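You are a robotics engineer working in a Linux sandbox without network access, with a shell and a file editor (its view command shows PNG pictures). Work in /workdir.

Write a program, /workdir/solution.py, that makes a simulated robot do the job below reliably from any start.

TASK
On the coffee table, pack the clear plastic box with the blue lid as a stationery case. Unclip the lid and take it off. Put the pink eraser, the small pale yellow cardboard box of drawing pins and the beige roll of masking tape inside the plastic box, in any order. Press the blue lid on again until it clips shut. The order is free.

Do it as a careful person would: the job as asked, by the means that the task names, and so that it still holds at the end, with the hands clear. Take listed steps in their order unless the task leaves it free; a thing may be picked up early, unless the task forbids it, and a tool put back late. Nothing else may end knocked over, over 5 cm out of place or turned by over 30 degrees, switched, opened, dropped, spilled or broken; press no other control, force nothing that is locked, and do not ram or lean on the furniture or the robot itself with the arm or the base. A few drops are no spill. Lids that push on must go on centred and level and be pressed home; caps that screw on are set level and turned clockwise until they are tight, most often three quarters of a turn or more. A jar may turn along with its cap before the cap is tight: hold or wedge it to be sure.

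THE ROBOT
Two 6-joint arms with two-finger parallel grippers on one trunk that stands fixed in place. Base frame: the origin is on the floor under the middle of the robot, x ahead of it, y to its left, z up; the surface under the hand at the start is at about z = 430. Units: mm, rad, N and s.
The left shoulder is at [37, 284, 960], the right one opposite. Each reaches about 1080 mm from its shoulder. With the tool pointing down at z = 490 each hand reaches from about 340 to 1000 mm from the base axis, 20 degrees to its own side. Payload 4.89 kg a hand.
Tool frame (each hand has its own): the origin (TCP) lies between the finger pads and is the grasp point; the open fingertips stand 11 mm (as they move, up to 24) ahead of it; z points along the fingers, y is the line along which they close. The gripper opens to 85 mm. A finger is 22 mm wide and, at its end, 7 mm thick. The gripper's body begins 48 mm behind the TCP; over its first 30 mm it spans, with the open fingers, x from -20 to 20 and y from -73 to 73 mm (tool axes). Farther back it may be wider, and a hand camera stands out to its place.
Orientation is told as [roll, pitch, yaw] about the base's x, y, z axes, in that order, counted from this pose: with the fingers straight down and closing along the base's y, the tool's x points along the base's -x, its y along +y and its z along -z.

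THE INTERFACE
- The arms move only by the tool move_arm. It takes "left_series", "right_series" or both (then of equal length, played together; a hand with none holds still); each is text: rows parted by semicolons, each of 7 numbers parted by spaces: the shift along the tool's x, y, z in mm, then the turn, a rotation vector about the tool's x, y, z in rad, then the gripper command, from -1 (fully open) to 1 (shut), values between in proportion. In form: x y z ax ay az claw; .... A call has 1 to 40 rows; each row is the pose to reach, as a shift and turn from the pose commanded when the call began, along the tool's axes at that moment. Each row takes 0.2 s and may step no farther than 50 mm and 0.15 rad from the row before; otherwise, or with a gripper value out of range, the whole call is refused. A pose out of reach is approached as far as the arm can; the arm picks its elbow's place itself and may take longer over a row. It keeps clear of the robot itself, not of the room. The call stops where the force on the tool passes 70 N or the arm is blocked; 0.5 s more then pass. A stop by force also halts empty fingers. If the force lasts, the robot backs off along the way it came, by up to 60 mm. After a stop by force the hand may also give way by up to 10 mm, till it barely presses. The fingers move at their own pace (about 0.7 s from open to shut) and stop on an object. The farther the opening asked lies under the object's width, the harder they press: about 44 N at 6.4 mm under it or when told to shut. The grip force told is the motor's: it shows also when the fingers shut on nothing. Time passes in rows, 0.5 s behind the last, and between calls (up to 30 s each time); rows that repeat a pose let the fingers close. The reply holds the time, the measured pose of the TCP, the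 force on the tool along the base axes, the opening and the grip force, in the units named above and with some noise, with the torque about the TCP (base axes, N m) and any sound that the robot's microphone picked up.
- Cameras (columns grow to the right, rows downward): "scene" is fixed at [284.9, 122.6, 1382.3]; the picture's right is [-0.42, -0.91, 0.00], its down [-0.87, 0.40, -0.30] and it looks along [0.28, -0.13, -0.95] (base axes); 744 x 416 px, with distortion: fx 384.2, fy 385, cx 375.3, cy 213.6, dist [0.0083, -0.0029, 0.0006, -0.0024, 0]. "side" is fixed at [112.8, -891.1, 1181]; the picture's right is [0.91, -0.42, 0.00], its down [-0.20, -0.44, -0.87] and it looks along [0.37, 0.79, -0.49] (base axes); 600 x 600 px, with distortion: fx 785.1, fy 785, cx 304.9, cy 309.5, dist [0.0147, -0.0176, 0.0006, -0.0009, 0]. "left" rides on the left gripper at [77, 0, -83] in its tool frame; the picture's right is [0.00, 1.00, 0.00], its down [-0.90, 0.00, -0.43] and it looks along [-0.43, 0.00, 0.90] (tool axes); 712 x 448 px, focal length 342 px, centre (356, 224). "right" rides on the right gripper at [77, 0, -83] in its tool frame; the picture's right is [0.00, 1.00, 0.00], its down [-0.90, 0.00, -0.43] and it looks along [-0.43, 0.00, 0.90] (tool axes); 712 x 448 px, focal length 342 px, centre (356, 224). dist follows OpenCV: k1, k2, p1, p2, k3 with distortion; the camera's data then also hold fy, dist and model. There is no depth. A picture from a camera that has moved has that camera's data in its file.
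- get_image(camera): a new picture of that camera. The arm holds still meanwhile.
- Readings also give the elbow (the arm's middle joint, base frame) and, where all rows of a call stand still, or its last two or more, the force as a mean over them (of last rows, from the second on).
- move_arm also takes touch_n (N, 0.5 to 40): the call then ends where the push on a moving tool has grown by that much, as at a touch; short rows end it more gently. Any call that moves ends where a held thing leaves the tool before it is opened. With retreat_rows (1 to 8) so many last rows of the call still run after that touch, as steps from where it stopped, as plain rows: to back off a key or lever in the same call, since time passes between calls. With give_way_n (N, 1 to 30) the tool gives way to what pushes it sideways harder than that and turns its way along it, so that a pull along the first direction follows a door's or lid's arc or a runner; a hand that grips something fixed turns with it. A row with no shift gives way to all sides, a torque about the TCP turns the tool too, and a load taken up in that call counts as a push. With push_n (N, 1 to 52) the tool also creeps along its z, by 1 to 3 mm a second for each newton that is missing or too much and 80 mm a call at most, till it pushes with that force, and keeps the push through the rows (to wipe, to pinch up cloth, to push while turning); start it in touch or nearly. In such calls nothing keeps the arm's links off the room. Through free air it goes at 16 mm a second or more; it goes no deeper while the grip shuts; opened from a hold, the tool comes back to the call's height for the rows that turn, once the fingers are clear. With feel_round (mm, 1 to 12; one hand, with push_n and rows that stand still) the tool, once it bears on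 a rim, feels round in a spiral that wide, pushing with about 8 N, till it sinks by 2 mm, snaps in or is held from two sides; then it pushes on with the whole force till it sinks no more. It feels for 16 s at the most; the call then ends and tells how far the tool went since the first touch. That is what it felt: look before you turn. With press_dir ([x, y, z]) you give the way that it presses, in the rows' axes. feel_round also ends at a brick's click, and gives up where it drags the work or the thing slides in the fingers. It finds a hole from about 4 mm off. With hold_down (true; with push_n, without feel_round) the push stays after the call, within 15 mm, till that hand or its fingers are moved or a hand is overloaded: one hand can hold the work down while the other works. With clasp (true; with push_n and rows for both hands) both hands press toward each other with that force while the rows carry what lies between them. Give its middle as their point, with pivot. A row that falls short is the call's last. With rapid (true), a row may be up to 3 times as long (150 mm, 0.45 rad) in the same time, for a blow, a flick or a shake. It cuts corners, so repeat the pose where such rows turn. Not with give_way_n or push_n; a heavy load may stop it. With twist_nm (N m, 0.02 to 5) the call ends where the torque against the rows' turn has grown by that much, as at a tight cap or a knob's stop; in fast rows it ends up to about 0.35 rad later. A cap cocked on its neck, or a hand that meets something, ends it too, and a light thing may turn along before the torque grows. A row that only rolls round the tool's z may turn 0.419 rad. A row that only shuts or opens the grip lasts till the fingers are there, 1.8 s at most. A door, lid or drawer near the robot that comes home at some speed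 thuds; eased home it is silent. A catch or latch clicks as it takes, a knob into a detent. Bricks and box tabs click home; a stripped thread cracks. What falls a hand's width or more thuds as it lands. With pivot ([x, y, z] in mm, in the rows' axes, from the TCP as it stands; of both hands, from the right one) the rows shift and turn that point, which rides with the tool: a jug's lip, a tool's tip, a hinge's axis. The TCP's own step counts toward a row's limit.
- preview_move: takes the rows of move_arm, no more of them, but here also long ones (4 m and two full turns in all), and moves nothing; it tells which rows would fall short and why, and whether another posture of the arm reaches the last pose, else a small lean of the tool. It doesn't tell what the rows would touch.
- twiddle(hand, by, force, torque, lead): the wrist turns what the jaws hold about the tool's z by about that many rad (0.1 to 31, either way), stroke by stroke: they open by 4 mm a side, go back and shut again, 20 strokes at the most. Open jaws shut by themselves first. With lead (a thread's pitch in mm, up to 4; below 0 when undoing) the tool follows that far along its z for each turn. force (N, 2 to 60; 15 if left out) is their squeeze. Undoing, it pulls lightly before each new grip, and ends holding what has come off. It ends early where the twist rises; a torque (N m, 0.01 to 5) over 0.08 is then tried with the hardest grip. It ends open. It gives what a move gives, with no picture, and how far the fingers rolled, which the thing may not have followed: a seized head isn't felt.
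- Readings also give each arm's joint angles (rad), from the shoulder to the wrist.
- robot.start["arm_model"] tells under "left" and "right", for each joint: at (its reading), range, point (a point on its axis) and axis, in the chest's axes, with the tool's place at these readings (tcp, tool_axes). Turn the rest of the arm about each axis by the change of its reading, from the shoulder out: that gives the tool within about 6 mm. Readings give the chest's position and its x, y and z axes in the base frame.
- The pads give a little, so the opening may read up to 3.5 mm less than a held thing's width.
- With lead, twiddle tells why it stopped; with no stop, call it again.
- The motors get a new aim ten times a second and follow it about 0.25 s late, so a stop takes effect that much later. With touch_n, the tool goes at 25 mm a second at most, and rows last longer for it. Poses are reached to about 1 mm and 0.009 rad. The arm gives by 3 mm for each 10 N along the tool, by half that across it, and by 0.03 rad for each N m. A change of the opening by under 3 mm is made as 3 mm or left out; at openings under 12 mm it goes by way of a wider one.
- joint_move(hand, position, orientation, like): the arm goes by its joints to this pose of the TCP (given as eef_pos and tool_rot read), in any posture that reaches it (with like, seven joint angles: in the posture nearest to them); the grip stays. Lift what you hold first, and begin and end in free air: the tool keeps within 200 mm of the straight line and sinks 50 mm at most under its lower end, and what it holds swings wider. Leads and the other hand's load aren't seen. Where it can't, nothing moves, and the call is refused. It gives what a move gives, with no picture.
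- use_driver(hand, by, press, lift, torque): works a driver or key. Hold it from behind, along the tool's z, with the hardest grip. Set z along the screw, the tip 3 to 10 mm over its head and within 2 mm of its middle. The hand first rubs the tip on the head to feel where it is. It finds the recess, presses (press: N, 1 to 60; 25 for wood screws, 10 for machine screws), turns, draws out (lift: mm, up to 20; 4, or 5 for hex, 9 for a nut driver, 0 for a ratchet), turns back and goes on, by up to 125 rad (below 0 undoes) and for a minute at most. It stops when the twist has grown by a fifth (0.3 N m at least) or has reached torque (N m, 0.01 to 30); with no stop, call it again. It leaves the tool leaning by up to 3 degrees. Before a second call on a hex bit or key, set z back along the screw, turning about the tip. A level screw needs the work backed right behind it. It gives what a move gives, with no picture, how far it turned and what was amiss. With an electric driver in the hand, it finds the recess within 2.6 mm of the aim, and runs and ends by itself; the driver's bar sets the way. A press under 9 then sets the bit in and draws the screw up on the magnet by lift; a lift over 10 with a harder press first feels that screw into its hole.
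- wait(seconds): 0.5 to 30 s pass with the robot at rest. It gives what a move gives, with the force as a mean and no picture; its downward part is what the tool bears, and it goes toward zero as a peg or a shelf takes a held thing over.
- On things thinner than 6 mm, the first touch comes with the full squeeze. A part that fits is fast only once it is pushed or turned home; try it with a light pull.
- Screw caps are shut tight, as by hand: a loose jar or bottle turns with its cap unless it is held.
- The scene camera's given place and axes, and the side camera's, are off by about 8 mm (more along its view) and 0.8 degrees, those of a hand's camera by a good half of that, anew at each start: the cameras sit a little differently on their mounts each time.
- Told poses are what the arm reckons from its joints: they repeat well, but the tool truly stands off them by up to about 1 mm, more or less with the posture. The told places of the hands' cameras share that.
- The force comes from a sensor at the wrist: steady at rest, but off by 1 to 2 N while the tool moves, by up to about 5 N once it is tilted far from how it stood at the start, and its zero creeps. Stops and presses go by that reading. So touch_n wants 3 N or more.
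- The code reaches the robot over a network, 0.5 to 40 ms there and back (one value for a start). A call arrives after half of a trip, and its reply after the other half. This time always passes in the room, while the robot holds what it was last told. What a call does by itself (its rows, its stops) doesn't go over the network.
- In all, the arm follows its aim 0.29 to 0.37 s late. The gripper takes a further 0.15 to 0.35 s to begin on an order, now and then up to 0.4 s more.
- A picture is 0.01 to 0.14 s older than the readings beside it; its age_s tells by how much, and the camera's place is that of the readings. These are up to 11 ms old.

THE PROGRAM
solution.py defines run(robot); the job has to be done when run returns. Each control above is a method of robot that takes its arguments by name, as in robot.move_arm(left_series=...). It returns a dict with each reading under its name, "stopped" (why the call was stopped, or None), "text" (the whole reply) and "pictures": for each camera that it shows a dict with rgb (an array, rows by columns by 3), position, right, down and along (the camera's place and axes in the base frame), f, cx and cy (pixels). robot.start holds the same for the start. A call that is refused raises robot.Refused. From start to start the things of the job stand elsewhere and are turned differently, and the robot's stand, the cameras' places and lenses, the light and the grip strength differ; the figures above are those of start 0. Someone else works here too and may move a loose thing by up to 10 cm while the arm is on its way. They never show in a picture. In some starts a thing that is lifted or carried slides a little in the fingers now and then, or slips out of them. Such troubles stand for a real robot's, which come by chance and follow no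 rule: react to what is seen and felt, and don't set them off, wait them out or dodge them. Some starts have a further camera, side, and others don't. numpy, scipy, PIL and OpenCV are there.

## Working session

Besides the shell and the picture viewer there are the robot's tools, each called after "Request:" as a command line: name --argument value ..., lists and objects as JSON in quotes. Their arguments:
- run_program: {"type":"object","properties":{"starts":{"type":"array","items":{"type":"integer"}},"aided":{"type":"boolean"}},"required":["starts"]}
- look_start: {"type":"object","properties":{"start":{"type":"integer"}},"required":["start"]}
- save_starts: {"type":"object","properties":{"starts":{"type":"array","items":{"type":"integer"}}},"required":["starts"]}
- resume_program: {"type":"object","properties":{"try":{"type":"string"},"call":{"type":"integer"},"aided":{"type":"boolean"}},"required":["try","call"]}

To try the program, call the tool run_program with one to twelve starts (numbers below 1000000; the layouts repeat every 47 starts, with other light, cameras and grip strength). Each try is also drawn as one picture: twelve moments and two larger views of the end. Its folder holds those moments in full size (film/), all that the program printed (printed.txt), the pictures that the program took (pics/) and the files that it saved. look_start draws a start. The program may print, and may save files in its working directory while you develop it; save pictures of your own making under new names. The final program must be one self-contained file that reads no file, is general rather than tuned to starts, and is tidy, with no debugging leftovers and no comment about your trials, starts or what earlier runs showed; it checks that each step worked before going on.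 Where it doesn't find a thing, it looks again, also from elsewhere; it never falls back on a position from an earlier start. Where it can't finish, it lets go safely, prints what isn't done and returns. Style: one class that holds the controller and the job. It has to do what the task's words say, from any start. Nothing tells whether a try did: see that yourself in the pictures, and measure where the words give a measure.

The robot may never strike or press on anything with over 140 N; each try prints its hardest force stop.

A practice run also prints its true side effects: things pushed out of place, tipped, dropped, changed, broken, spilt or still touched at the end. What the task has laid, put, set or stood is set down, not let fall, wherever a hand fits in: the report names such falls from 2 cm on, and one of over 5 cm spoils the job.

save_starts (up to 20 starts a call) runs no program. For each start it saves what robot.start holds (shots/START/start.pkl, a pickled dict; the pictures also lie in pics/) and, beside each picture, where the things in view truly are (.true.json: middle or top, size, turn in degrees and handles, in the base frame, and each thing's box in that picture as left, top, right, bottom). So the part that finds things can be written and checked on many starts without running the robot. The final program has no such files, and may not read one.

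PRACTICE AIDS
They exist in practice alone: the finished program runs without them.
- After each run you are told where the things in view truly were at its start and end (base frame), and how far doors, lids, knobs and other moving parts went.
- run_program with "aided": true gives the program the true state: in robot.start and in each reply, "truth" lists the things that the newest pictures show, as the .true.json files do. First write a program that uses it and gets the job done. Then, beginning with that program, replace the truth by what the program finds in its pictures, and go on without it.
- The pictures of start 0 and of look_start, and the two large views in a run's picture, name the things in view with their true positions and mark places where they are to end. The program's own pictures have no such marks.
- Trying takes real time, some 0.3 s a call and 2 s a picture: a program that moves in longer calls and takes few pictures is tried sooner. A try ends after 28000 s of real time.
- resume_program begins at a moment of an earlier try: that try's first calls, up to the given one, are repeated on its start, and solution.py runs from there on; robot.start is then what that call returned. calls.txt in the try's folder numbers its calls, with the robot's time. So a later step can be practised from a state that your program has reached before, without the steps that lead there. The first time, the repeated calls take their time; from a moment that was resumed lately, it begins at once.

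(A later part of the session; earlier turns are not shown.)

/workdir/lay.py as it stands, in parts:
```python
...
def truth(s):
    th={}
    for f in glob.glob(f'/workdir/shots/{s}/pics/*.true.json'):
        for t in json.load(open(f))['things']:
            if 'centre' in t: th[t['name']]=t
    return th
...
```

```bash
cd /workdir && cat src/f_job.py dev/log.py dev/aid.py; cat lay.py col.py top.py mont.py
```

```text
    # ------------------------------------------------------------------ handling

    def close_in(self, hand, name, grasp, opening, distances=(110.0, 45.0), **options):
        """Nears a grasp in stages and looks at the thing at each; returns the grasp's pose."""
        self.take_turn(hand)
        for distance in distances:
            self.travel(hand, self.backed(self.place[name] @ grasp, distance), opening, **options)
            self.confirm(hand, name)
        return self.place[name] @ grasp

    def withdraw(self, hand, opening, distance=70.0):
        self.set_jaws(hand, opening)
        self.load[hand] = None
        self.line(hand, self.backed(self.tool(hand), distance), step=15.0)

    def carry(self, hand, name, place, grasp, clearance=CARRY_HEIGHT):
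        """Brings the held thing, with its foot at the given height, to above its place."""
        height = clearance + self.size[name][2] + (place @ grasp)[2, 3] - place[2, 3]
        goal = place @ grasp
        self.travel(hand, self.raised(goal, height - goal[2, 3]), height=height)
        self.check_hold(hand)

    def check_hold(self, hand):
        if self.reading[hand + "_gripper_force"] < 4 or self.gap(hand) < self.width[hand] - 4.5:
            name, self.load[hand] = self.load[hand], None
            self.lose(name, self.tool(hand)[:3, 3])
            raise StepFailed(f"the {name} slipped out of the fingers")

    def set_down(self, hand, name, place, grasp):
        """Sets the held thing on the table."""
        self.carry(hand, name, place, grasp)
        self.line(hand, self.raised(place @ grasp, 14.0), step=12.0)
        self.guarded(hand, self.raised(place @ grasp, 1.2 if name == LID else -1.0), step=2.0)
        self.check_hold(hand)
        self.place[name] = place
        self.withdraw(hand, self.width[hand] + 14.0)

    def pinch_lid(self, hand, grasp):
        """Feels for the lid's recess with one finger and pinches the rim; returns the lid's pose."""
        pose = self.close_in(hand, LID, grasp, PINCH_OPENING)
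        self.line(hand, self.backed(pose, 9.0), step=12.0)
        left_over = self.guarded(hand, self.backed(pose, -5.0), touch=3.0, step=1.5)
        if not 0 < left_over < 8.0:
            raise StepFailed("the lid's recess is not where it was seen")
        touch = self.tool(hand)
        self.line(hand, self.backed(touch, self.fingertip(RIM_WIDTH) - self.fingertip(PINCH_OPENING) - 0.3), step=2.0)
        z = self.tool(hand)[2, 3]
        self.set_jaws(hand, 0.0)
        print("pinch", touch[2, 3], z, self.tool(hand)[2, 3], self.gap(hand), self.force(hand))
        if not self.grips(hand, RIM_WIDTH, 2.5):
            raise StepFailed("the pinch missed the lid's rim")
        self.load[hand], self.width[hand] = LID, RIM_WIDTH

    def hold_box(self):
        grasp = self.body_grasp_at(self.place[BOX])
        self.take_turn("right")
        self.travel("right", self.backed(self.place[BOX] @ grasp, 80.0), OPEN)
        self.confirm("right", LID)
        pose = self.place[BOX] @ grasp
        self.line("right", self.backed(pose, 62.0), step=12.0)
        if self.guarded("right", pose, touch=6.0) > 6.0:
            raise StepFailed("the fingers met something on their way round the box")
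        self.set_jaws("right", 0.0)
        if not self.grips("right", BOX_WAIST):
            raise StepFailed("the grasp missed the box")
        self.load["right"], self.width["right"] = BOX, BOX_WAIST
        return grasp

    # ------------------------------------------------------------------ the job

    def shift_box(self, place):
        """Slides the shut box to the place."""
        grasp = self.body_grasp_at(self.place[BOX])
        if grasp is not None and self.reaches("right", place @ grasp):
            hand = "right"
            self.hold_box()
        else:
            hand = "left"
            self.pinch_lid(hand, self.rim_grasp())
        shift = place @ np.linalg.inv(self.place[BOX])
        start = self.aim[hand]
        self.line(hand, self.raised(start, 1.5), self.raised(shift @ start, 1.5), shift @ start, step=8.0)
        self.check_hold(hand)
        self.put_lid(self.raised(place, LID_OVER_BOX))
        self.withdraw(hand, self.width[hand] + 20.0, 80.0)

    def unclip(self):
        self.hold_box()
        self.pinch_lid("left", self.rim_grasp(-25.0))
        self.sounds.clear()
        start = self.aim["left"]
        self.line("left", self.raised(start, 24.0), step=2.0, loaded=True)
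        self.clipped = self.clipped and not self.heard("pop")
        self.check_hold("left")
        if self.reading["stopped"] or self.force("left")[2] < -6:
            raise StepFailed("the lid did not come off")
        self.clipped = False
        self.withdraw("right", OPEN, 90.0)

    def take_lid_off(self):
        self.inspect(LID)
        if self.clipped:
            place = self.work_place()
            if place is not self.place[BOX]:
                self.home = self.place[BOX]
                self.shift_box(place)
            self.unclip()
            grasp = self.rim_grasp(-25.0)
        elif self.room_for(self.apply(self.place[LID], self.outline(LID)), [LID]) > 5:
            return
        else:
            grasp = self.rim_grasp()
            self.pinch_lid("left", grasp)
        for place in self.free_places(LID, [0.0], 50.0):
            if all(self.reaches("left", place @ self.rim_grasp(along), 130.0) for along in (-25, 15)):
                self.set_down("left", LID, place, grasp)
                return
        raise StepFailed("there is no free place for the lid")

    def pick(self, name):
        """Takes a small thing; returns the hand, the grasp and whether it can go into the box so."""
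        options = self.grasps(name)
        if not options:
            raise StepFailed(f"no hand can take the {name}")
        hand, grasp, across, fit = options[0]
        pose = self.close_in(hand, name, grasp, across + 16.0)
        self.line(hand, self.backed(pose, 32.0), step=12.0)
        if self.guarded(hand, pose) > 3.0:
            raise StepFailed(f"the fingers met something beside the {name}")
        self.set_jaws(hand, across - SQUEEZE)
        if not self.grips(hand, across):
            raise StepFailed(f"the grasp missed the {name}")
        self.load[hand], self.width[hand] = name, across
        return hand, grasp, fit

    def pack(self, name):
        for _ in range(3):
            if name not in self.place:
                self.search(name)
            hand, grasp, fit = self.pick(name)
            if fit:
                self.put_in(hand, name, grasp)
                return
            self.set_nearer(hand, name, grasp)
        raise StepFailed(f"the {name} cannot be held so that it goes into the box")

    def set_nearer(self, hand, name, grasp):
        """Sets a thing down where it can be taken anew with a grasp that is fit for packing."""
        yaws = [0.0] if self.is_round(name) else [0.0, np.pi / 2]
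        for place in self.free_places(name, yaws, 55.0)[:60]:
            self.place[name] = place
            turns = range(0, 360, 30 if self.is_round(name) else 180)
            turned = [place @ self.flat(0, 0, 0, np.radians(turn)) for turn in turns]
            turned = [pose for pose in turned if self.reaches(hand, pose @ grasp, 100.0)
                      and self.gripper_room(pose @ grasp, self.width[hand] + 16) > 5]
            options = self.grasps(name) if turned else []
            if options and options[0][3]:
                now = self.roll(hand, self.aim[hand])
                self.set_down(hand, name, min(turned, key=lambda pose: abs(self.roll(hand, pose @ grasp) - now)), grasp)
                return
        raise StepFailed(f"there is no free place for the {name}")

    def hover(self, hand, name, place, grasp):
        """Brings the held thing over its place in the box's frame, following the box if that has moved."""
        for _ in range(4):
            before = self.place[BOX]
            self.carry(hand, name, before @ place, grasp)
            if not self.spot(BOX, self.shoot(hand), before[:3, 3]):
                self.line(hand, self.raised(self.aim[hand], 90.0))
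                if not self.spot(BOX, self.shoot(hand), before[:3, 3]):
                    raise StepFailed("the box is no longer where it was")
            elif self.apart(before, self.place[BOX])[0] < 15:
                return
        raise StepFailed("the box does not stay in its place")

    def put_in(self, hand, name, grasp):
        """Sets the held thing on the box's floor."""
        _, width, height = self.size[name]
        slot, now = self.slot(name), self.roll(hand, self.aim[hand])
        grasp = min(self.ways_in(hand, name, grasp, self.place[BOX]),
                    key=lambda way: abs(self.roll(hand, self.place[BOX] @ slot @ way) - now))
        self.hover(hand, name, slot, grasp)
        pose = self.place[BOX] @ slot @ grasp
        self.line(hand, self.raised(pose, BOX_TOP + 6.0 - BOX_FLOOR), step=8.0)
        left_over = self.guarded(hand, self.raised(pose, -1.0), step=4.0)
        print(name, "left over", left_over)
        self.check_hold(hand)
        if left_over > SIZE[BOX][2] - 12.0 - height:
            raise StepFailed(f"the {name} does not go into the box")
        self.packed.append(name)
        self.withdraw(hand, width + 5.0, 80.0)
        if name == TAPE:
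            self.push_to_end(hand, self.yaw(np.linalg.inv(self.place[BOX]) @ pose))

    def push_to_end(self, hand, yaw):
        """Slides the tape to the near end of the box with the shut fingers."""
        box, width = self.place[BOX], self.size[TAPE][1]
        yaw = np.copysign(np.pi / 2, yaw)
        tips = BOX_FLOOR + 6.0 + self.fingertip(0) - BOX_TOP
        start = box @ self.downward((SLOT[TAPE][0] + width / 2 + 15.0, 0, tips), yaw)
        end = box @ self.downward((width + 9.0 - BOX_END, 0, tips), yaw)
        above = self.raised(start, 70.0)
        self.line(hand, above, above, above, above, self.raised(start, 30.0), step=12.0, opening=0.0)
        if self.guarded(hand, start) < 4.0:
            self.guarded(hand, end, step=4.0)
            self.line(hand, self.pose(4.0 * box[:3, 0]) @ self.aim[hand], step=4.0)
        self.line(hand, self.raised(self.aim[hand], 90.0), step=15.0)

    def lay_lid_on(self):
        """Hooks the lid over one end of the box, then over one side, and lets it down level."""
        hand, grasp = "left", self.rim_grasp()
        self.inspect(BOX)
        self.pinch_lid(hand, grasp)
        seat = self.raised(self.place[BOX], LID_OVER_BOX)
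        self.carry(hand, LID, seat, grasp, BOX_TOP + 12.0)
        seat = self.raised(self.place[BOX], LID_OVER_BOX)

        def hinged(point, shift, turn):
            return seat @ self.pose(np.add(point, shift), np.radians(turn)) @ self.pose(np.negative(point)) @ grasp

        tab, skirt = (83.0, 0.0, -27.0), (0.0, 47.0, -17.0)
        self.line(hand, hinged(tab, (4, 0, 28), (0, 6, 0)), step=8.0)
        if self.guarded(hand, hinged(tab, (4, 0, 14), (0, 6, 0)), step=2.0) > 2:
            raise StepFailed("the lid's tab does not pass the end of the box")
        self.line(hand, hinged(tab, (-5.5, 0, 14), (0, 6, 0)), hinged(tab, (-5.5, 0, 14), (0, 6, 0)), hinged(tab, (-4, 0, 14), (0, 6, 0)), step=2.0)
        self.line(hand, hinged(skirt, (-4, 4.5, 14), (-12, 0, 0)), step=5.0)
        left_over = self.guarded(hand, hinged(skirt, (-4, 4.5, 4), (-12, 0, 0)), step=2.0)
        print("hook left over", left_over)
        self.line(hand, hinged(skirt, (-4, -4, 4), (-12, 0, 0)), step=2.0)
        self.line(hand, hinged(skirt, (-4, -4, 3), (0, 0, 0)), step=5.0)
        self.check_hold(hand)
        self.place[LID] = seat @ self.pose((-4, -4, 0))
        self.withdraw(hand, PINCH_OPENING)

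    def press_lid(self):
        hand = "left" if self.reaches("left", self.place[LID] @ self.downward((0, 0, 20))) else "right"
        grasp = self.downward((0, 0, self.fingertip(0) - LID_RECESS), np.pi if hand == "right" else 0.0)
        pose = self.close_in(hand, LID, grasp, 0.0, distances=(90.0,))
        self.line(hand, self.backed(pose, 20.0), step=15.0)
        left_over = self.guarded(hand, self.backed(pose, -4.0), touch=3.0, step=2.0)
        print("press touch", self.tool(hand)[2, 3], left_over)
        self.sounds.clear()
        while not self.heard("snap") and self.force(hand)[2] < 52.0 and not self.reading["stopped"] or not self.sounds and self.force(hand)[2] < 5:
            self.line(hand, self.backed(self.aim[hand], -2.0), step=1.0, loaded=True)
            print(self.tool(hand)[2, 3], self.force(hand))
        self.clipped = self.heard("snap")
        self.line(hand, self.backed(self.aim[hand], 110.0), step=10.0)
        if not self.clipped:
            raise StepFailed("the lid does not clip")

    def run(self):
        self.survey()
        self.take_lid_off()
        for name in (TAPE, ERASER, PINS):
            self.pack(name)
        self.lay_lid_on()
        self.press_lid()
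        if self.home is not None:
            distance, angle = self.apart(self.home, self.place[BOX])
            if distance > 25 or angle > 0.25:
                self.shift_box(self.home)
        for hand in HANDS:
            self.park(hand)


class Dev(StationeryPacker):
    NAMES = {ERASER: "pink eraser", PINS: "drawing pin box", TAPE: "masking tape roll", BOX: "food box", LID: "lid"}

    def __init__(self, robot):
        self.truth, self.log, self.tag = {}, [], "start"
        super().__init__(robot)
        self.learn(robot.start)

    def learn(self, reply):
        self.fresh = {t["name"]: t for t in reply.get("truth") or [] if "centre" in t}
        self.truth.update(self.fresh)

    def note(self, reply):
        super().note(reply)
        for line in reply["text"].splitlines():
            if line.startswith(("heard", "left hand out", "right hand out")) or (line.startswith("stopped") and "as was asked" not in line):
                print("   t%.1f" % reply["time"], line[:170])

    def shoot(self, camera):
        reply = self.robot.get_image(camera=camera)
        self.learn(reply)
        return self.view_of(camera, reply["pictures"][camera])

    def view_of(self, camera, picture):
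        view = super().view_of(camera, picture)
        import sys
        frames, f = [], sys._getframe()
        while f:
            frames.append(f.f_code.co_name + (":" + str(f.f_locals["name"]) if "name" in f.f_locals and f.f_code.co_name in ("confirm", "inspect", "search") else "")); f = f.f_back
        view["truth"] = self.fresh
        self.log.append(dict({k: v for k, v in view.items() if k != "rgb"}, png=cv2.imencode(".png", view["rgb"])[1], stack=frames[:8],
                             place=dict(self.place), packed=list(self.packed), clipped=self.clipped, mount=dict(self.mount), time=self.reading["time"]))
        return view

    def true_pose(self, name, table=None):
        t = (self.truth if table is None else table).get(self.NAMES[name])
        return t and self.flat(*t["centre"][:2], t["foot_top_z"][1], np.radians(t["yaw"]))

    def tell(self, label):
        box = self.true_pose(BOX)
        if box is None:
            return
        if box[:3, 0] @ self.place.get(BOX, box)[:3, 0] < 0:
            box = box @ self.flat(0, 0, 0, np.pi)
        text = "box %s y%d" % (box[:2, 3], np.degrees(self.yaw(box)))
        for name in (LID, TAPE, ERASER, PINS):
            t = self.truth.get(self.NAMES[name])
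            if t:
                rel = np.linalg.inv(box) @ self.true_pose(name)
                text += " | %s (%.0f %.0f) y%.0f t%d z%.0f-%.0f" % (name[:4], *rel[:2, 3], np.degrees(self.yaw(rel)), t["tilt"], *t["foot_top_z"])
        print("t%.0f" % self.reading["time"], label, text)

    def save(self):
        import pickle
        pickle.dump(self.log, open("views.pkl", "wb"))


class Aided(Dev):
    def locate(self, name, view, near=None):
        return self.true_pose(name, view["truth"])

    def find_tray(self, views):
        box = self.true_pose(BOX) @ self.flat(0, 0, 0, np.pi)
        self.table = box
        return self.apply(box, (48, -420, 0))[:2]

    def on_table(self, points):
        local = self.apply(np.linalg.inv(self.table), points)
        return np.abs(local[:, 0] - 20).max() < 170 and local[:, 1].max() < 270

    def put_in(self, hand, name, grasp):
        super().put_in(hand, name, grasp)
        self.travel(hand, self.raised(self.aim[hand], 50), OPEN)
        self.shoot(hand)
        self.tell("after " + name)

    def carry(self, hand, name, place, grasp, clearance=CARRY_HEIGHT):
        print("carry", hand, name, "gap", self.gap(hand), self.reading[hand + "_gripper_force"])
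        super().carry(hand, name, place, grasp, clearance)
        if name == LID:
            self.shoot(hand)
            self.tell("carried")

    def guarded(self, hand, goal, touch=4.0, step=5.0):
        left = super().guarded(hand, goal, touch, step)
        if left:
            print("   touch", hand, "left %.1f" % left, self.tool(hand)[:3, 3].round(1))
        return left

    def press_lid(self):
        self.inspect(LID); self.tell("laid")
        super().press_lid()
        self.inspect(LID); self.tell("pressed")


def run(robot):
    job = Aided(robot)
    try:
        job.run()
    except StepFailed as failure:
        import traceback
        print("FAILED", failure, [f.name for f in traceback.extract_tb(failure.__traceback__)])
        job.shoot("left"); job.shoot("right"); job.tell("end")
    finally:
        job.save()
import json,pickle,glob,numpy as np
def truth(s):
    th={}
    for f in glob.glob(f'/workdir/shots/{s}/pics/*.true.json'):
        for t in json.load(open(f))['things']:
            if 'centre' in t: th[t['name']]=t
    return th
def start(s): return pickle.load(open(f'/workdir/shots/{s}/start.pkl','rb'))
if __name__=='__main__':
    import cv2
    im=np.full((900,1400,3),255,np.uint8)
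    def px(u,v): return (int(800-v*1.5),int(500-u*1.5))
    def rect(u,v,a,l,w,col):
        e=np.array([np.cos(a),np.sin(a)]);f=np.array([-e[1],e[0]])
        P=[px(*(np.array([u,v])+i*e*l/2+j*f*w/2)) for i,j in((1,1),(1,-1),(-1,-1),(-1,1))]
        cv2.polylines(im,[np.array(P)],True,col,1)
    rect(0,0,0,170,98,(255,0,0))
    cv2.circle(im,px(48,-420),int(166*1.5),(100,100,100),1)
    for s in range(47):
        th=truth(s); b=th['food box']; a=np.radians(b['yaw']+180); c=np.array(b['centre'][:2])
        u=np.array([np.cos(a),np.sin(a)]); v=np.array([-u[1],u[0]])
        for n,col in(('pink eraser',(200,0,200)),('drawing pin box',(0,150,150)),('masking tape roll',(0,0,0))):
            t=th[n]; d=np.array(t['centre'][:2])-c
            if n[0]=='m': cv2.circle(im,px(d@u,d@v),39,col,1)
            else: rect(d@u,d@v,np.radians(t['yaw'])-a,*t['size'][:2],col)
            cv2.putText(im,str(s),(px(d@u,d@v)[0]-8,px(d@u,d@v)[1]+4),0,0.4,col,1)
    cv2.imwrite('v/lay.png',im)
from lay import *
import cv2
def proj(p,P):
    d=np.asarray(P,float)-p['position']; z=d@p['along']; x=d@p['right']/z; y=d@p['down']/z
    if 'dist' in p:
        k1,k2,p1,p2,k3=p['dist']; r=x*x+y*y; k=1+k1*r+k2*r*r
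        x,y=x*k+2*p1*x*y+p2*(r+2*x*x),y*k+p1*(r+2*y*y)+2*p2*x*y
    return np.stack([p['cx']+p['f']*x,p['cy']+p.get('fy',p['f'])*y],-1)
if __name__=='__main__':
    rows={n:[] for n in ('pink eraser','drawing pin box','masking tape roll')}
    for s in range(60):
        d=start(s); th=truth(s)
        for n in rows:
            t=th[n]; best=None
            for cam in ('left','right','scene'):
                p=d['pictures'][cam]; uv=proj(p,t['centre']); H,W=p['rgb'].shape[:2]
                seen=[x for x in json.load(open(f'shots/{s}/pics/000_{cam}.true.json'))['things'] if x['name']==n and 'box' in x]
                if seen and 30<uv[0]<W-30 and 30<uv[1]<H-30: best=p; break
            if best is None: continue
            g=np.mgrid[-50:50,-50:50].astype(float); P=np.stack([t['centre'][0]-g[0],t['centre'][1]-g[1],np.full((100,100),t['foot_top_z'][1])],-1)
            m=proj(best,P).astype(np.float32); im=cv2.remap(best['rgb'],m[...,0],m[...,1],cv2.INTER_LINEAR)[...,::-1].copy()
            cv2.putText(im,f'{s}{cam[0]}',(2,10),0,0.35,(255,0,0),1); rows[n].append(im)
    ims=sum([v[:54]+[np.zeros_like(v[0])]*(54-len(v[:54])) for v in rows.values()],[])
    cv2.imwrite('v/sheet.png',np.vstack([np.hstack(ims[i:i+18]) for i in range(0,len(ims),18)]))
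from col import *
import sys
ims=[]
for s in map(int,sys.argv[2:]):
    d=start(s); th=truth(s); b=th['food box']; a=np.radians(b['yaw']+180); u=np.array([np.cos(a),np.sin(a),0]); v=np.array([-u[1],u[0],0])
    g=np.mgrid[-400:400:2.,-700:600:2.]; P=np.array([*b['centre'][:2],430])-g[0][...,None]*u+g[1][...,None]*-v
    p=d['pictures'][sys.argv[1]]; m=proj(p,P).astype(np.float32); im=cv2.remap(p['rgb'],m[...,0],m[...,1],cv2.INTER_LINEAR)[...,::-1].copy()
    for k in range(0,400,50): cv2.line(im,(0,k),(10,k),(0,0,255),1)
    cv2.putText(im,str(s),(12,20),0,0.6,(255,0,0),2); ims.append(im)
cv2.imwrite('v/m.png',np.vstack([np.hstack(ims[i:i+3]) for i in range(0,len(ims),3)]))
import sys,cv2,numpy as np
cols=int(sys.argv[1]); sc=float(sys.argv[2])
ims=[]
for f in sys.argv[3:]:
    im=cv2.imread(f); im=cv2.resize(im,None,fx=sc,fy=sc,interpolation=cv2.INTER_AREA if sc<1 else cv2.INTER_CUBIC)
    cv2.putText(im,f.split('/')[-1][:-4],(5,20),0,0.6,(0,0,255),2); ims.append(im)
H=max(i.shape[0] for i in ims);W=max(i.shape[1] for i in ims)
ims=[np.pad(i,((0,H-i.shape[0]),(0,W-i.shape[1]),(0,0))) for i in ims]
while len(ims)%cols: ims.append(np.zeros_like(ims[0]))
cv2.imwrite('/workdir/v/m.png',np.vstack([np.hstack(ims[i:i+cols]) for i in range(0,len(ims),cols)]))
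```

```bash
cd /workdir && ls runs runs/017_start7 && cat runs/017_start7/printed.txt | head -50; python - <<'E'
from lay import *
t=truth(0)
for k,v in t.items(): print(k,v)
E
```

```text
runs:
004_start3
005_start3
006_start3
007_start0
008_start0
009_start0
010_start0
010_start7
011_start3
011_start7
012_start3
012_start7
013_start0
013_start3
014_start0
014_start7
015_start0
015_start7
016_start0
016_start7
017_start0
017_start12
017_start3
017_start7

runs/017_start7:
calls.txt
film
film.png
pics
printed.txt
solution.py
views.pkl
   touch left left 3.9 [659.5 -57.7 516.8]
pinch 516.8 517.9 518.7 12.0 [0.4 0.2 2.2]
   t98.6 heard: pop
carry left lid gap 12.0 42.6
t104 carried box [707. -70.] y45 | lid (40 141) y-180 t1 z516-534 | mask (185 124) y8 t0 z430-448 | eras (74 -139) y52 t0 z430-441 | box  (-109 209) y64 t0 z430-450
carry left masking tape gap 51.7 20.4
   touch left left 1.4 [697.2 -80.2 458.8]
masking tape left over 1.4353405643029424
t153 after masking tape box [704. -73.] y45 | lid (45 141) y-180 t0 z440-457 | mask (-44 1) y-24 t0 z434-452 | eras (78 -139) y52 t0 z430-441 | box  (-105 209) y64 t0 z430-450
FAILED the eraser has moved ['run', 'run', 'pack', 'pick', 'close_in', 'confirm']
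t162 end box [704. -73.] y45 | lid (45 141) y-180 t0 z440-457 | mask (-44 1) y-24 t0 z434-452 | eras (83 -197) y56 t0 z430-441 | box  (-105 209) y64 t0 z430-450
food box {'name': 'food box', 'centre': [644.0, -63.0, 460.0], 'size': [162.0, 90.0, 61.0], 'yaw': -135.0, 'tilt': 0, 'foot_top_z': [430.0, 491.0], 'box': [114, 90, 214, 179]}
pink eraser {'name': 'pink eraser', 'centre': [790.0, -119.0, 435.0], 'size': [40.0, 20.0, 11.0], 'yaw': 116.0, 'tilt': 0, 'foot_top_z': [430.0, 441.0], 'box': [126, 237, 159, 260]}
drawing pin box {'name': 'drawing pin box', 'centre': [564.0, 16.0, 440.0], 'size': [60.0, 40.0, 20.0], 'yaw': -146.0, 'tilt': 0, 'foot_top_z': [430.0, 450.0], 'box': [169, 45, 236, 112]}
masking tape roll {'name': 'masking tape roll', 'centre': [477.0, 157.0, 439.0], 'size': [52.0, 52.0, 18.0], 'yaw': -19.0, 'tilt': 0, 'foot_top_z': [430.0, 448.0], 'box': [301, 0, 346, 18]}
tied bunch of tulips {'name': 'tied bunch of tulips', 'centre': [940.0, -319.0, 678.0], 'size': [230.0, 220.0, 481.0], 'yaw': -135.0, 'tilt': 0, 'foot_top_z': [438.0, 919.0]}
frosted candle glass {'name': 'frosted candle glass', 'centre': [866.0, -365.0, 472.0], 'size': [64.0, 62.0, 75.0], 'yaw': -135.0, 'tilt': 0, 'foot_top_z': [434.0, 509.0], 'box': [0, 278, 18, 314]}
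glass jar with ribbon {'name': 'glass jar with ribbon', 'centre': [940.0, -319.0, 521.0], 'size': [97.0, 98.0, 175.0], 'yaw': -160.0, 'tilt': 0, 'foot_top_z': [434.0, 609.0], 'box': [0, 307, 74, 398]}
lid {'name': 'lid', 'centre': [644.0, -63.0, 489.0], 'size': [170.0, 98.0, 17.0], 'yaw': -135.0, 'tilt': 0, 'foot_top_z': [481.0, 498.0], 'box': [42, 79, 212, 227]}
hearth-side leaf support {'name': 'hearth-side leaf support', 'centre': [734.0, -214.0, 395.0], 'handles': [[658.0, -290.0, 358.0]], 'moves': 'slides', 'axis': [-0.71, -0.71, 0.0], 'now': 0.0, 'shut_open': [0.0, 150.0]}
round silver tray {'name': 'round silver tray', 'centre': [975.0, -326.0, 441.0], 'size': [336.0, 328.0, 22.0], 'yaw': -135.0, 'tilt': 0, 'foot_top_z': [430.0, 452.0], 'box': [0, 264, 144, 397]}
hearth-side table leaf {'name': 'hearth-side table leaf', 'centre': [629.0, -319.0, 298.0], 'handles': [[629.0, -319.0, 196.0]], 'moves': 'turns', 'axis': [-0.71, 0.71, 0.0], 'pivot': [644.0, -304.0, 399.0], 'now': -0.0, 'shut_open': [0.0, 90.0]}
marble coaster {'name': 'marble coaster', 'centre': [1053.0, -283.0, 462.0], 'size': [90.0, 90.0, 8.0], 'yaw': -103.0, 'tilt': 0, 'foot_top_z': [458.0, 466.0], 'box': [47, 367, 103, 389]}
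```

View /workdir/start0/pics/000_scene.png

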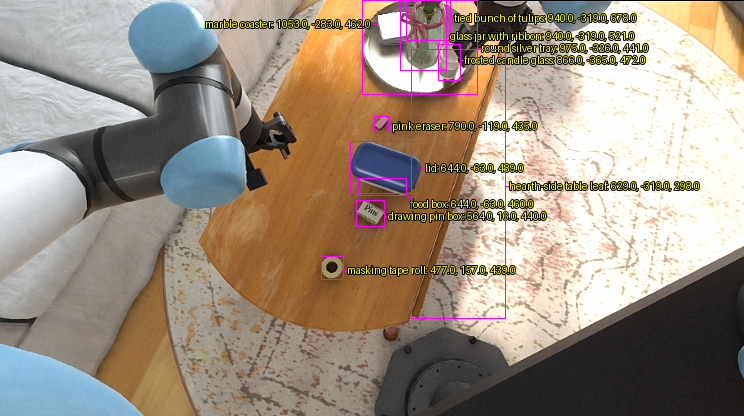

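```bash
cd /workdir && python - <<'E'
from lay import *
for s in range(47):
    t=truth(s); b=t['food box']; tr=t.get('round silver tray')
    print(s,b['centre'][:2],b['yaw']+180, tr and tr['centre'][:2], end=' | ')
    if s%3==2: print()
E
cat runs/017_start3/printed.txt; tail -5 runs/017_start3/calls.txt | cut -c1-300; cat dev/t_stage.py
```

```text
0 [644.0, -63.0] 45.0 [975.0, -326.0] | 1 [662.0, -40.0] 0.0 None | 2 [622.0, -85.0] 45.0 [953.0, -348.0] | 
3 [806.0, -82.0] 45.0 None | 4 [643.0, 7.0] 45.0 None | 5 [821.0, -97.0] 45.0 None | 
6 [774.0, 21.0] 45.0 None | 7 [706.0, -71.0] 45.0 None | 8 [863.0, -68.0] 45.0 None | 
9 [904.0, 33.0] 45.0 None | 10 [714.0, 81.0] 45.0 None | 11 [786.0, 8.0] 45.0 None | 
12 [588.0, 136.0] 45.0 None | 13 [779.0, -55.0] 45.0 None | 14 [683.0, 41.0] 45.0 None | 
15 [693.0, 31.0] 45.0 None | 16 [642.0, 82.0] 45.0 [973.0, -181.0] | 17 [653.0, 71.0] 45.0 None | 
18 [757.0, 49.0] 45.0 None | 19 [742.0, -18.0] 45.0 None | 20 [689.0, 35.0] 45.0 None | 
21 [644.0, 80.0] 45.0 None | 22 [648.0, 76.0] 45.0 None | 23 [691.0, 104.0] 45.0 None | 
24 [742.0, 35.0] 45.0 None | 25 [692.0, 33.0] 45.0 None | 26 [680.0, -27.0] 45.0 None | 
27 [663.0, 61.0] 45.0 None | 28 [729.0, -49.0] 45.0 None | 29 [620.0, 175.0] 45.0 [951.0, -88.0] | 
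30 [787.0, 80.0] 45.0 None | 31 [670.0, 54.0] 45.0 [1001.0, -209.0] | 32 [742.0, -35.0] 45.0 None | 
33 [808.0, -13.0] 45.0 None | 34 [705.0, -38.0] 90.0 None | 35 [668.0, -110.0] 45.0 None | 
36 [915.0, -120.0] 45.0 None | 37 [811.0, -87.0] 45.0 None | 38 [656.0, 68.0] 45.0 None | 
39 [688.0, -90.0] 45.0 [1019.0, -353.0] | 40 [618.0, 106.0] 45.0 [949.0, -157.0] | 41 [793.0, 15.0] 45.0 None | 
42 [714.0, 81.0] 45.0 [1045.0, -182.0] | 43 [616.0, 108.0] 45.0 None | 44 [741.0, 54.0] 45.0 None | 
45 [655.0, 69.0] 45.0 None | 46 [609.0, 185.0] 45.0 [940.0, -78.0] |    touch left left 3.5 [758.3 -69.8 516.5]
pinch 516.5 517.5 518.6 11.9 [-0.2  1.6  3.2]
   t100.0 heard: pop
carry left lid gap 11.9 36.0
t106 carried box [806. -82.] y45 | lid (1 140) y-180 t0 z516-534 | mask (92 269) y-90 t0 z430-448 | eras (-163 63) y83 t0 z430-441 | box  (-188 -48) y52 t0 z430-450
carry right masking tape gap 52.1 17.1
   t134.2 stopped in row 8 (right hand): the held thing left the tool; the commanded pose is now the measured one
FAILED the right arm was stopped on its way ['run', 'run', 'pack', 'put_in', 'put_in', 'hover', 'carry', 'carry', 'travel']
t134 end box [806. -82.] y45 | lid (1 140) y-180 t0 z440-457 | mask (72 218) y-127 t0 z430-448 | eras (-163 63) y83 t0 z430-441 | box  (-188 -48) y52 t0 z430-450
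75 130.4 s move_arm
76 132.2 s move_arm
77 134.2 s move_arm
78 134.2 s get_image
79 134.3 s get_image
import sys,pickle,numpy as np
sys.path.insert(0,'/workdir')
exec(open('src/a_head.py').read()+open('src/b_geom.py').read()+open('src/c_move.py').read())
from lay import truth,start
st=start(0)
class R: start=st
j=StationeryPacker(R)
def hold(B,tilt):
    a=np.radians(tilt); z=np.array([np.sin(a),0,-np.cos(a)]); x=np.array([np.cos(a),0,np.sin(a)])
    P=np.eye(4); P[:3,:3]=np.column_stack([x,np.cross(z,x),z]); P[:3,3]=np.array([-45,0,450-BOX_TOP])-14*z
    return B@P
for s in range(47):
    b=truth(s)['food box']; B=j.flat(*b['centre'][:2],BOX_TOP,np.radians(b['yaw']+180))
    j.tray=j.apply(B,(48,-420,0))[:2]
    o=f"{s:2d} {b['centre'][:2]} "
    for h in ('right','left'):
        o+=h[0]+'hold '+' '.join('%5.2f%s'%(j.roll(h,hold(B,t)),'*' if j.room_along(h,[hold(B,t),j.backed(hold(B,t),70)])>10 else ' ') for t in (55,61,68))+' '
    for h,sd in (('left',1),('right',-1),('right',1)):
        P=B@j.downward((-25,sd*42.8,28),0)
        o+=f' {h[0]}pinch %4.0f'%max(-99,j.room_along(h,[P,j.raised(P,45)]))
    for h in HANDS:
        o+=f' {h[0]}ins '+' '.join('%4.0f'%max(-99,j.room_along(h,[B@j.downward((du,0,z),y) for du in(-35,35) for z in (-30,60)])) for y in (np.pi/2,-np.pi/2))
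    print(o)
```

```bash
cd /workdir && python top.py scene 1 34 0 12 36 9 && echo ok
```

```text
ok
```

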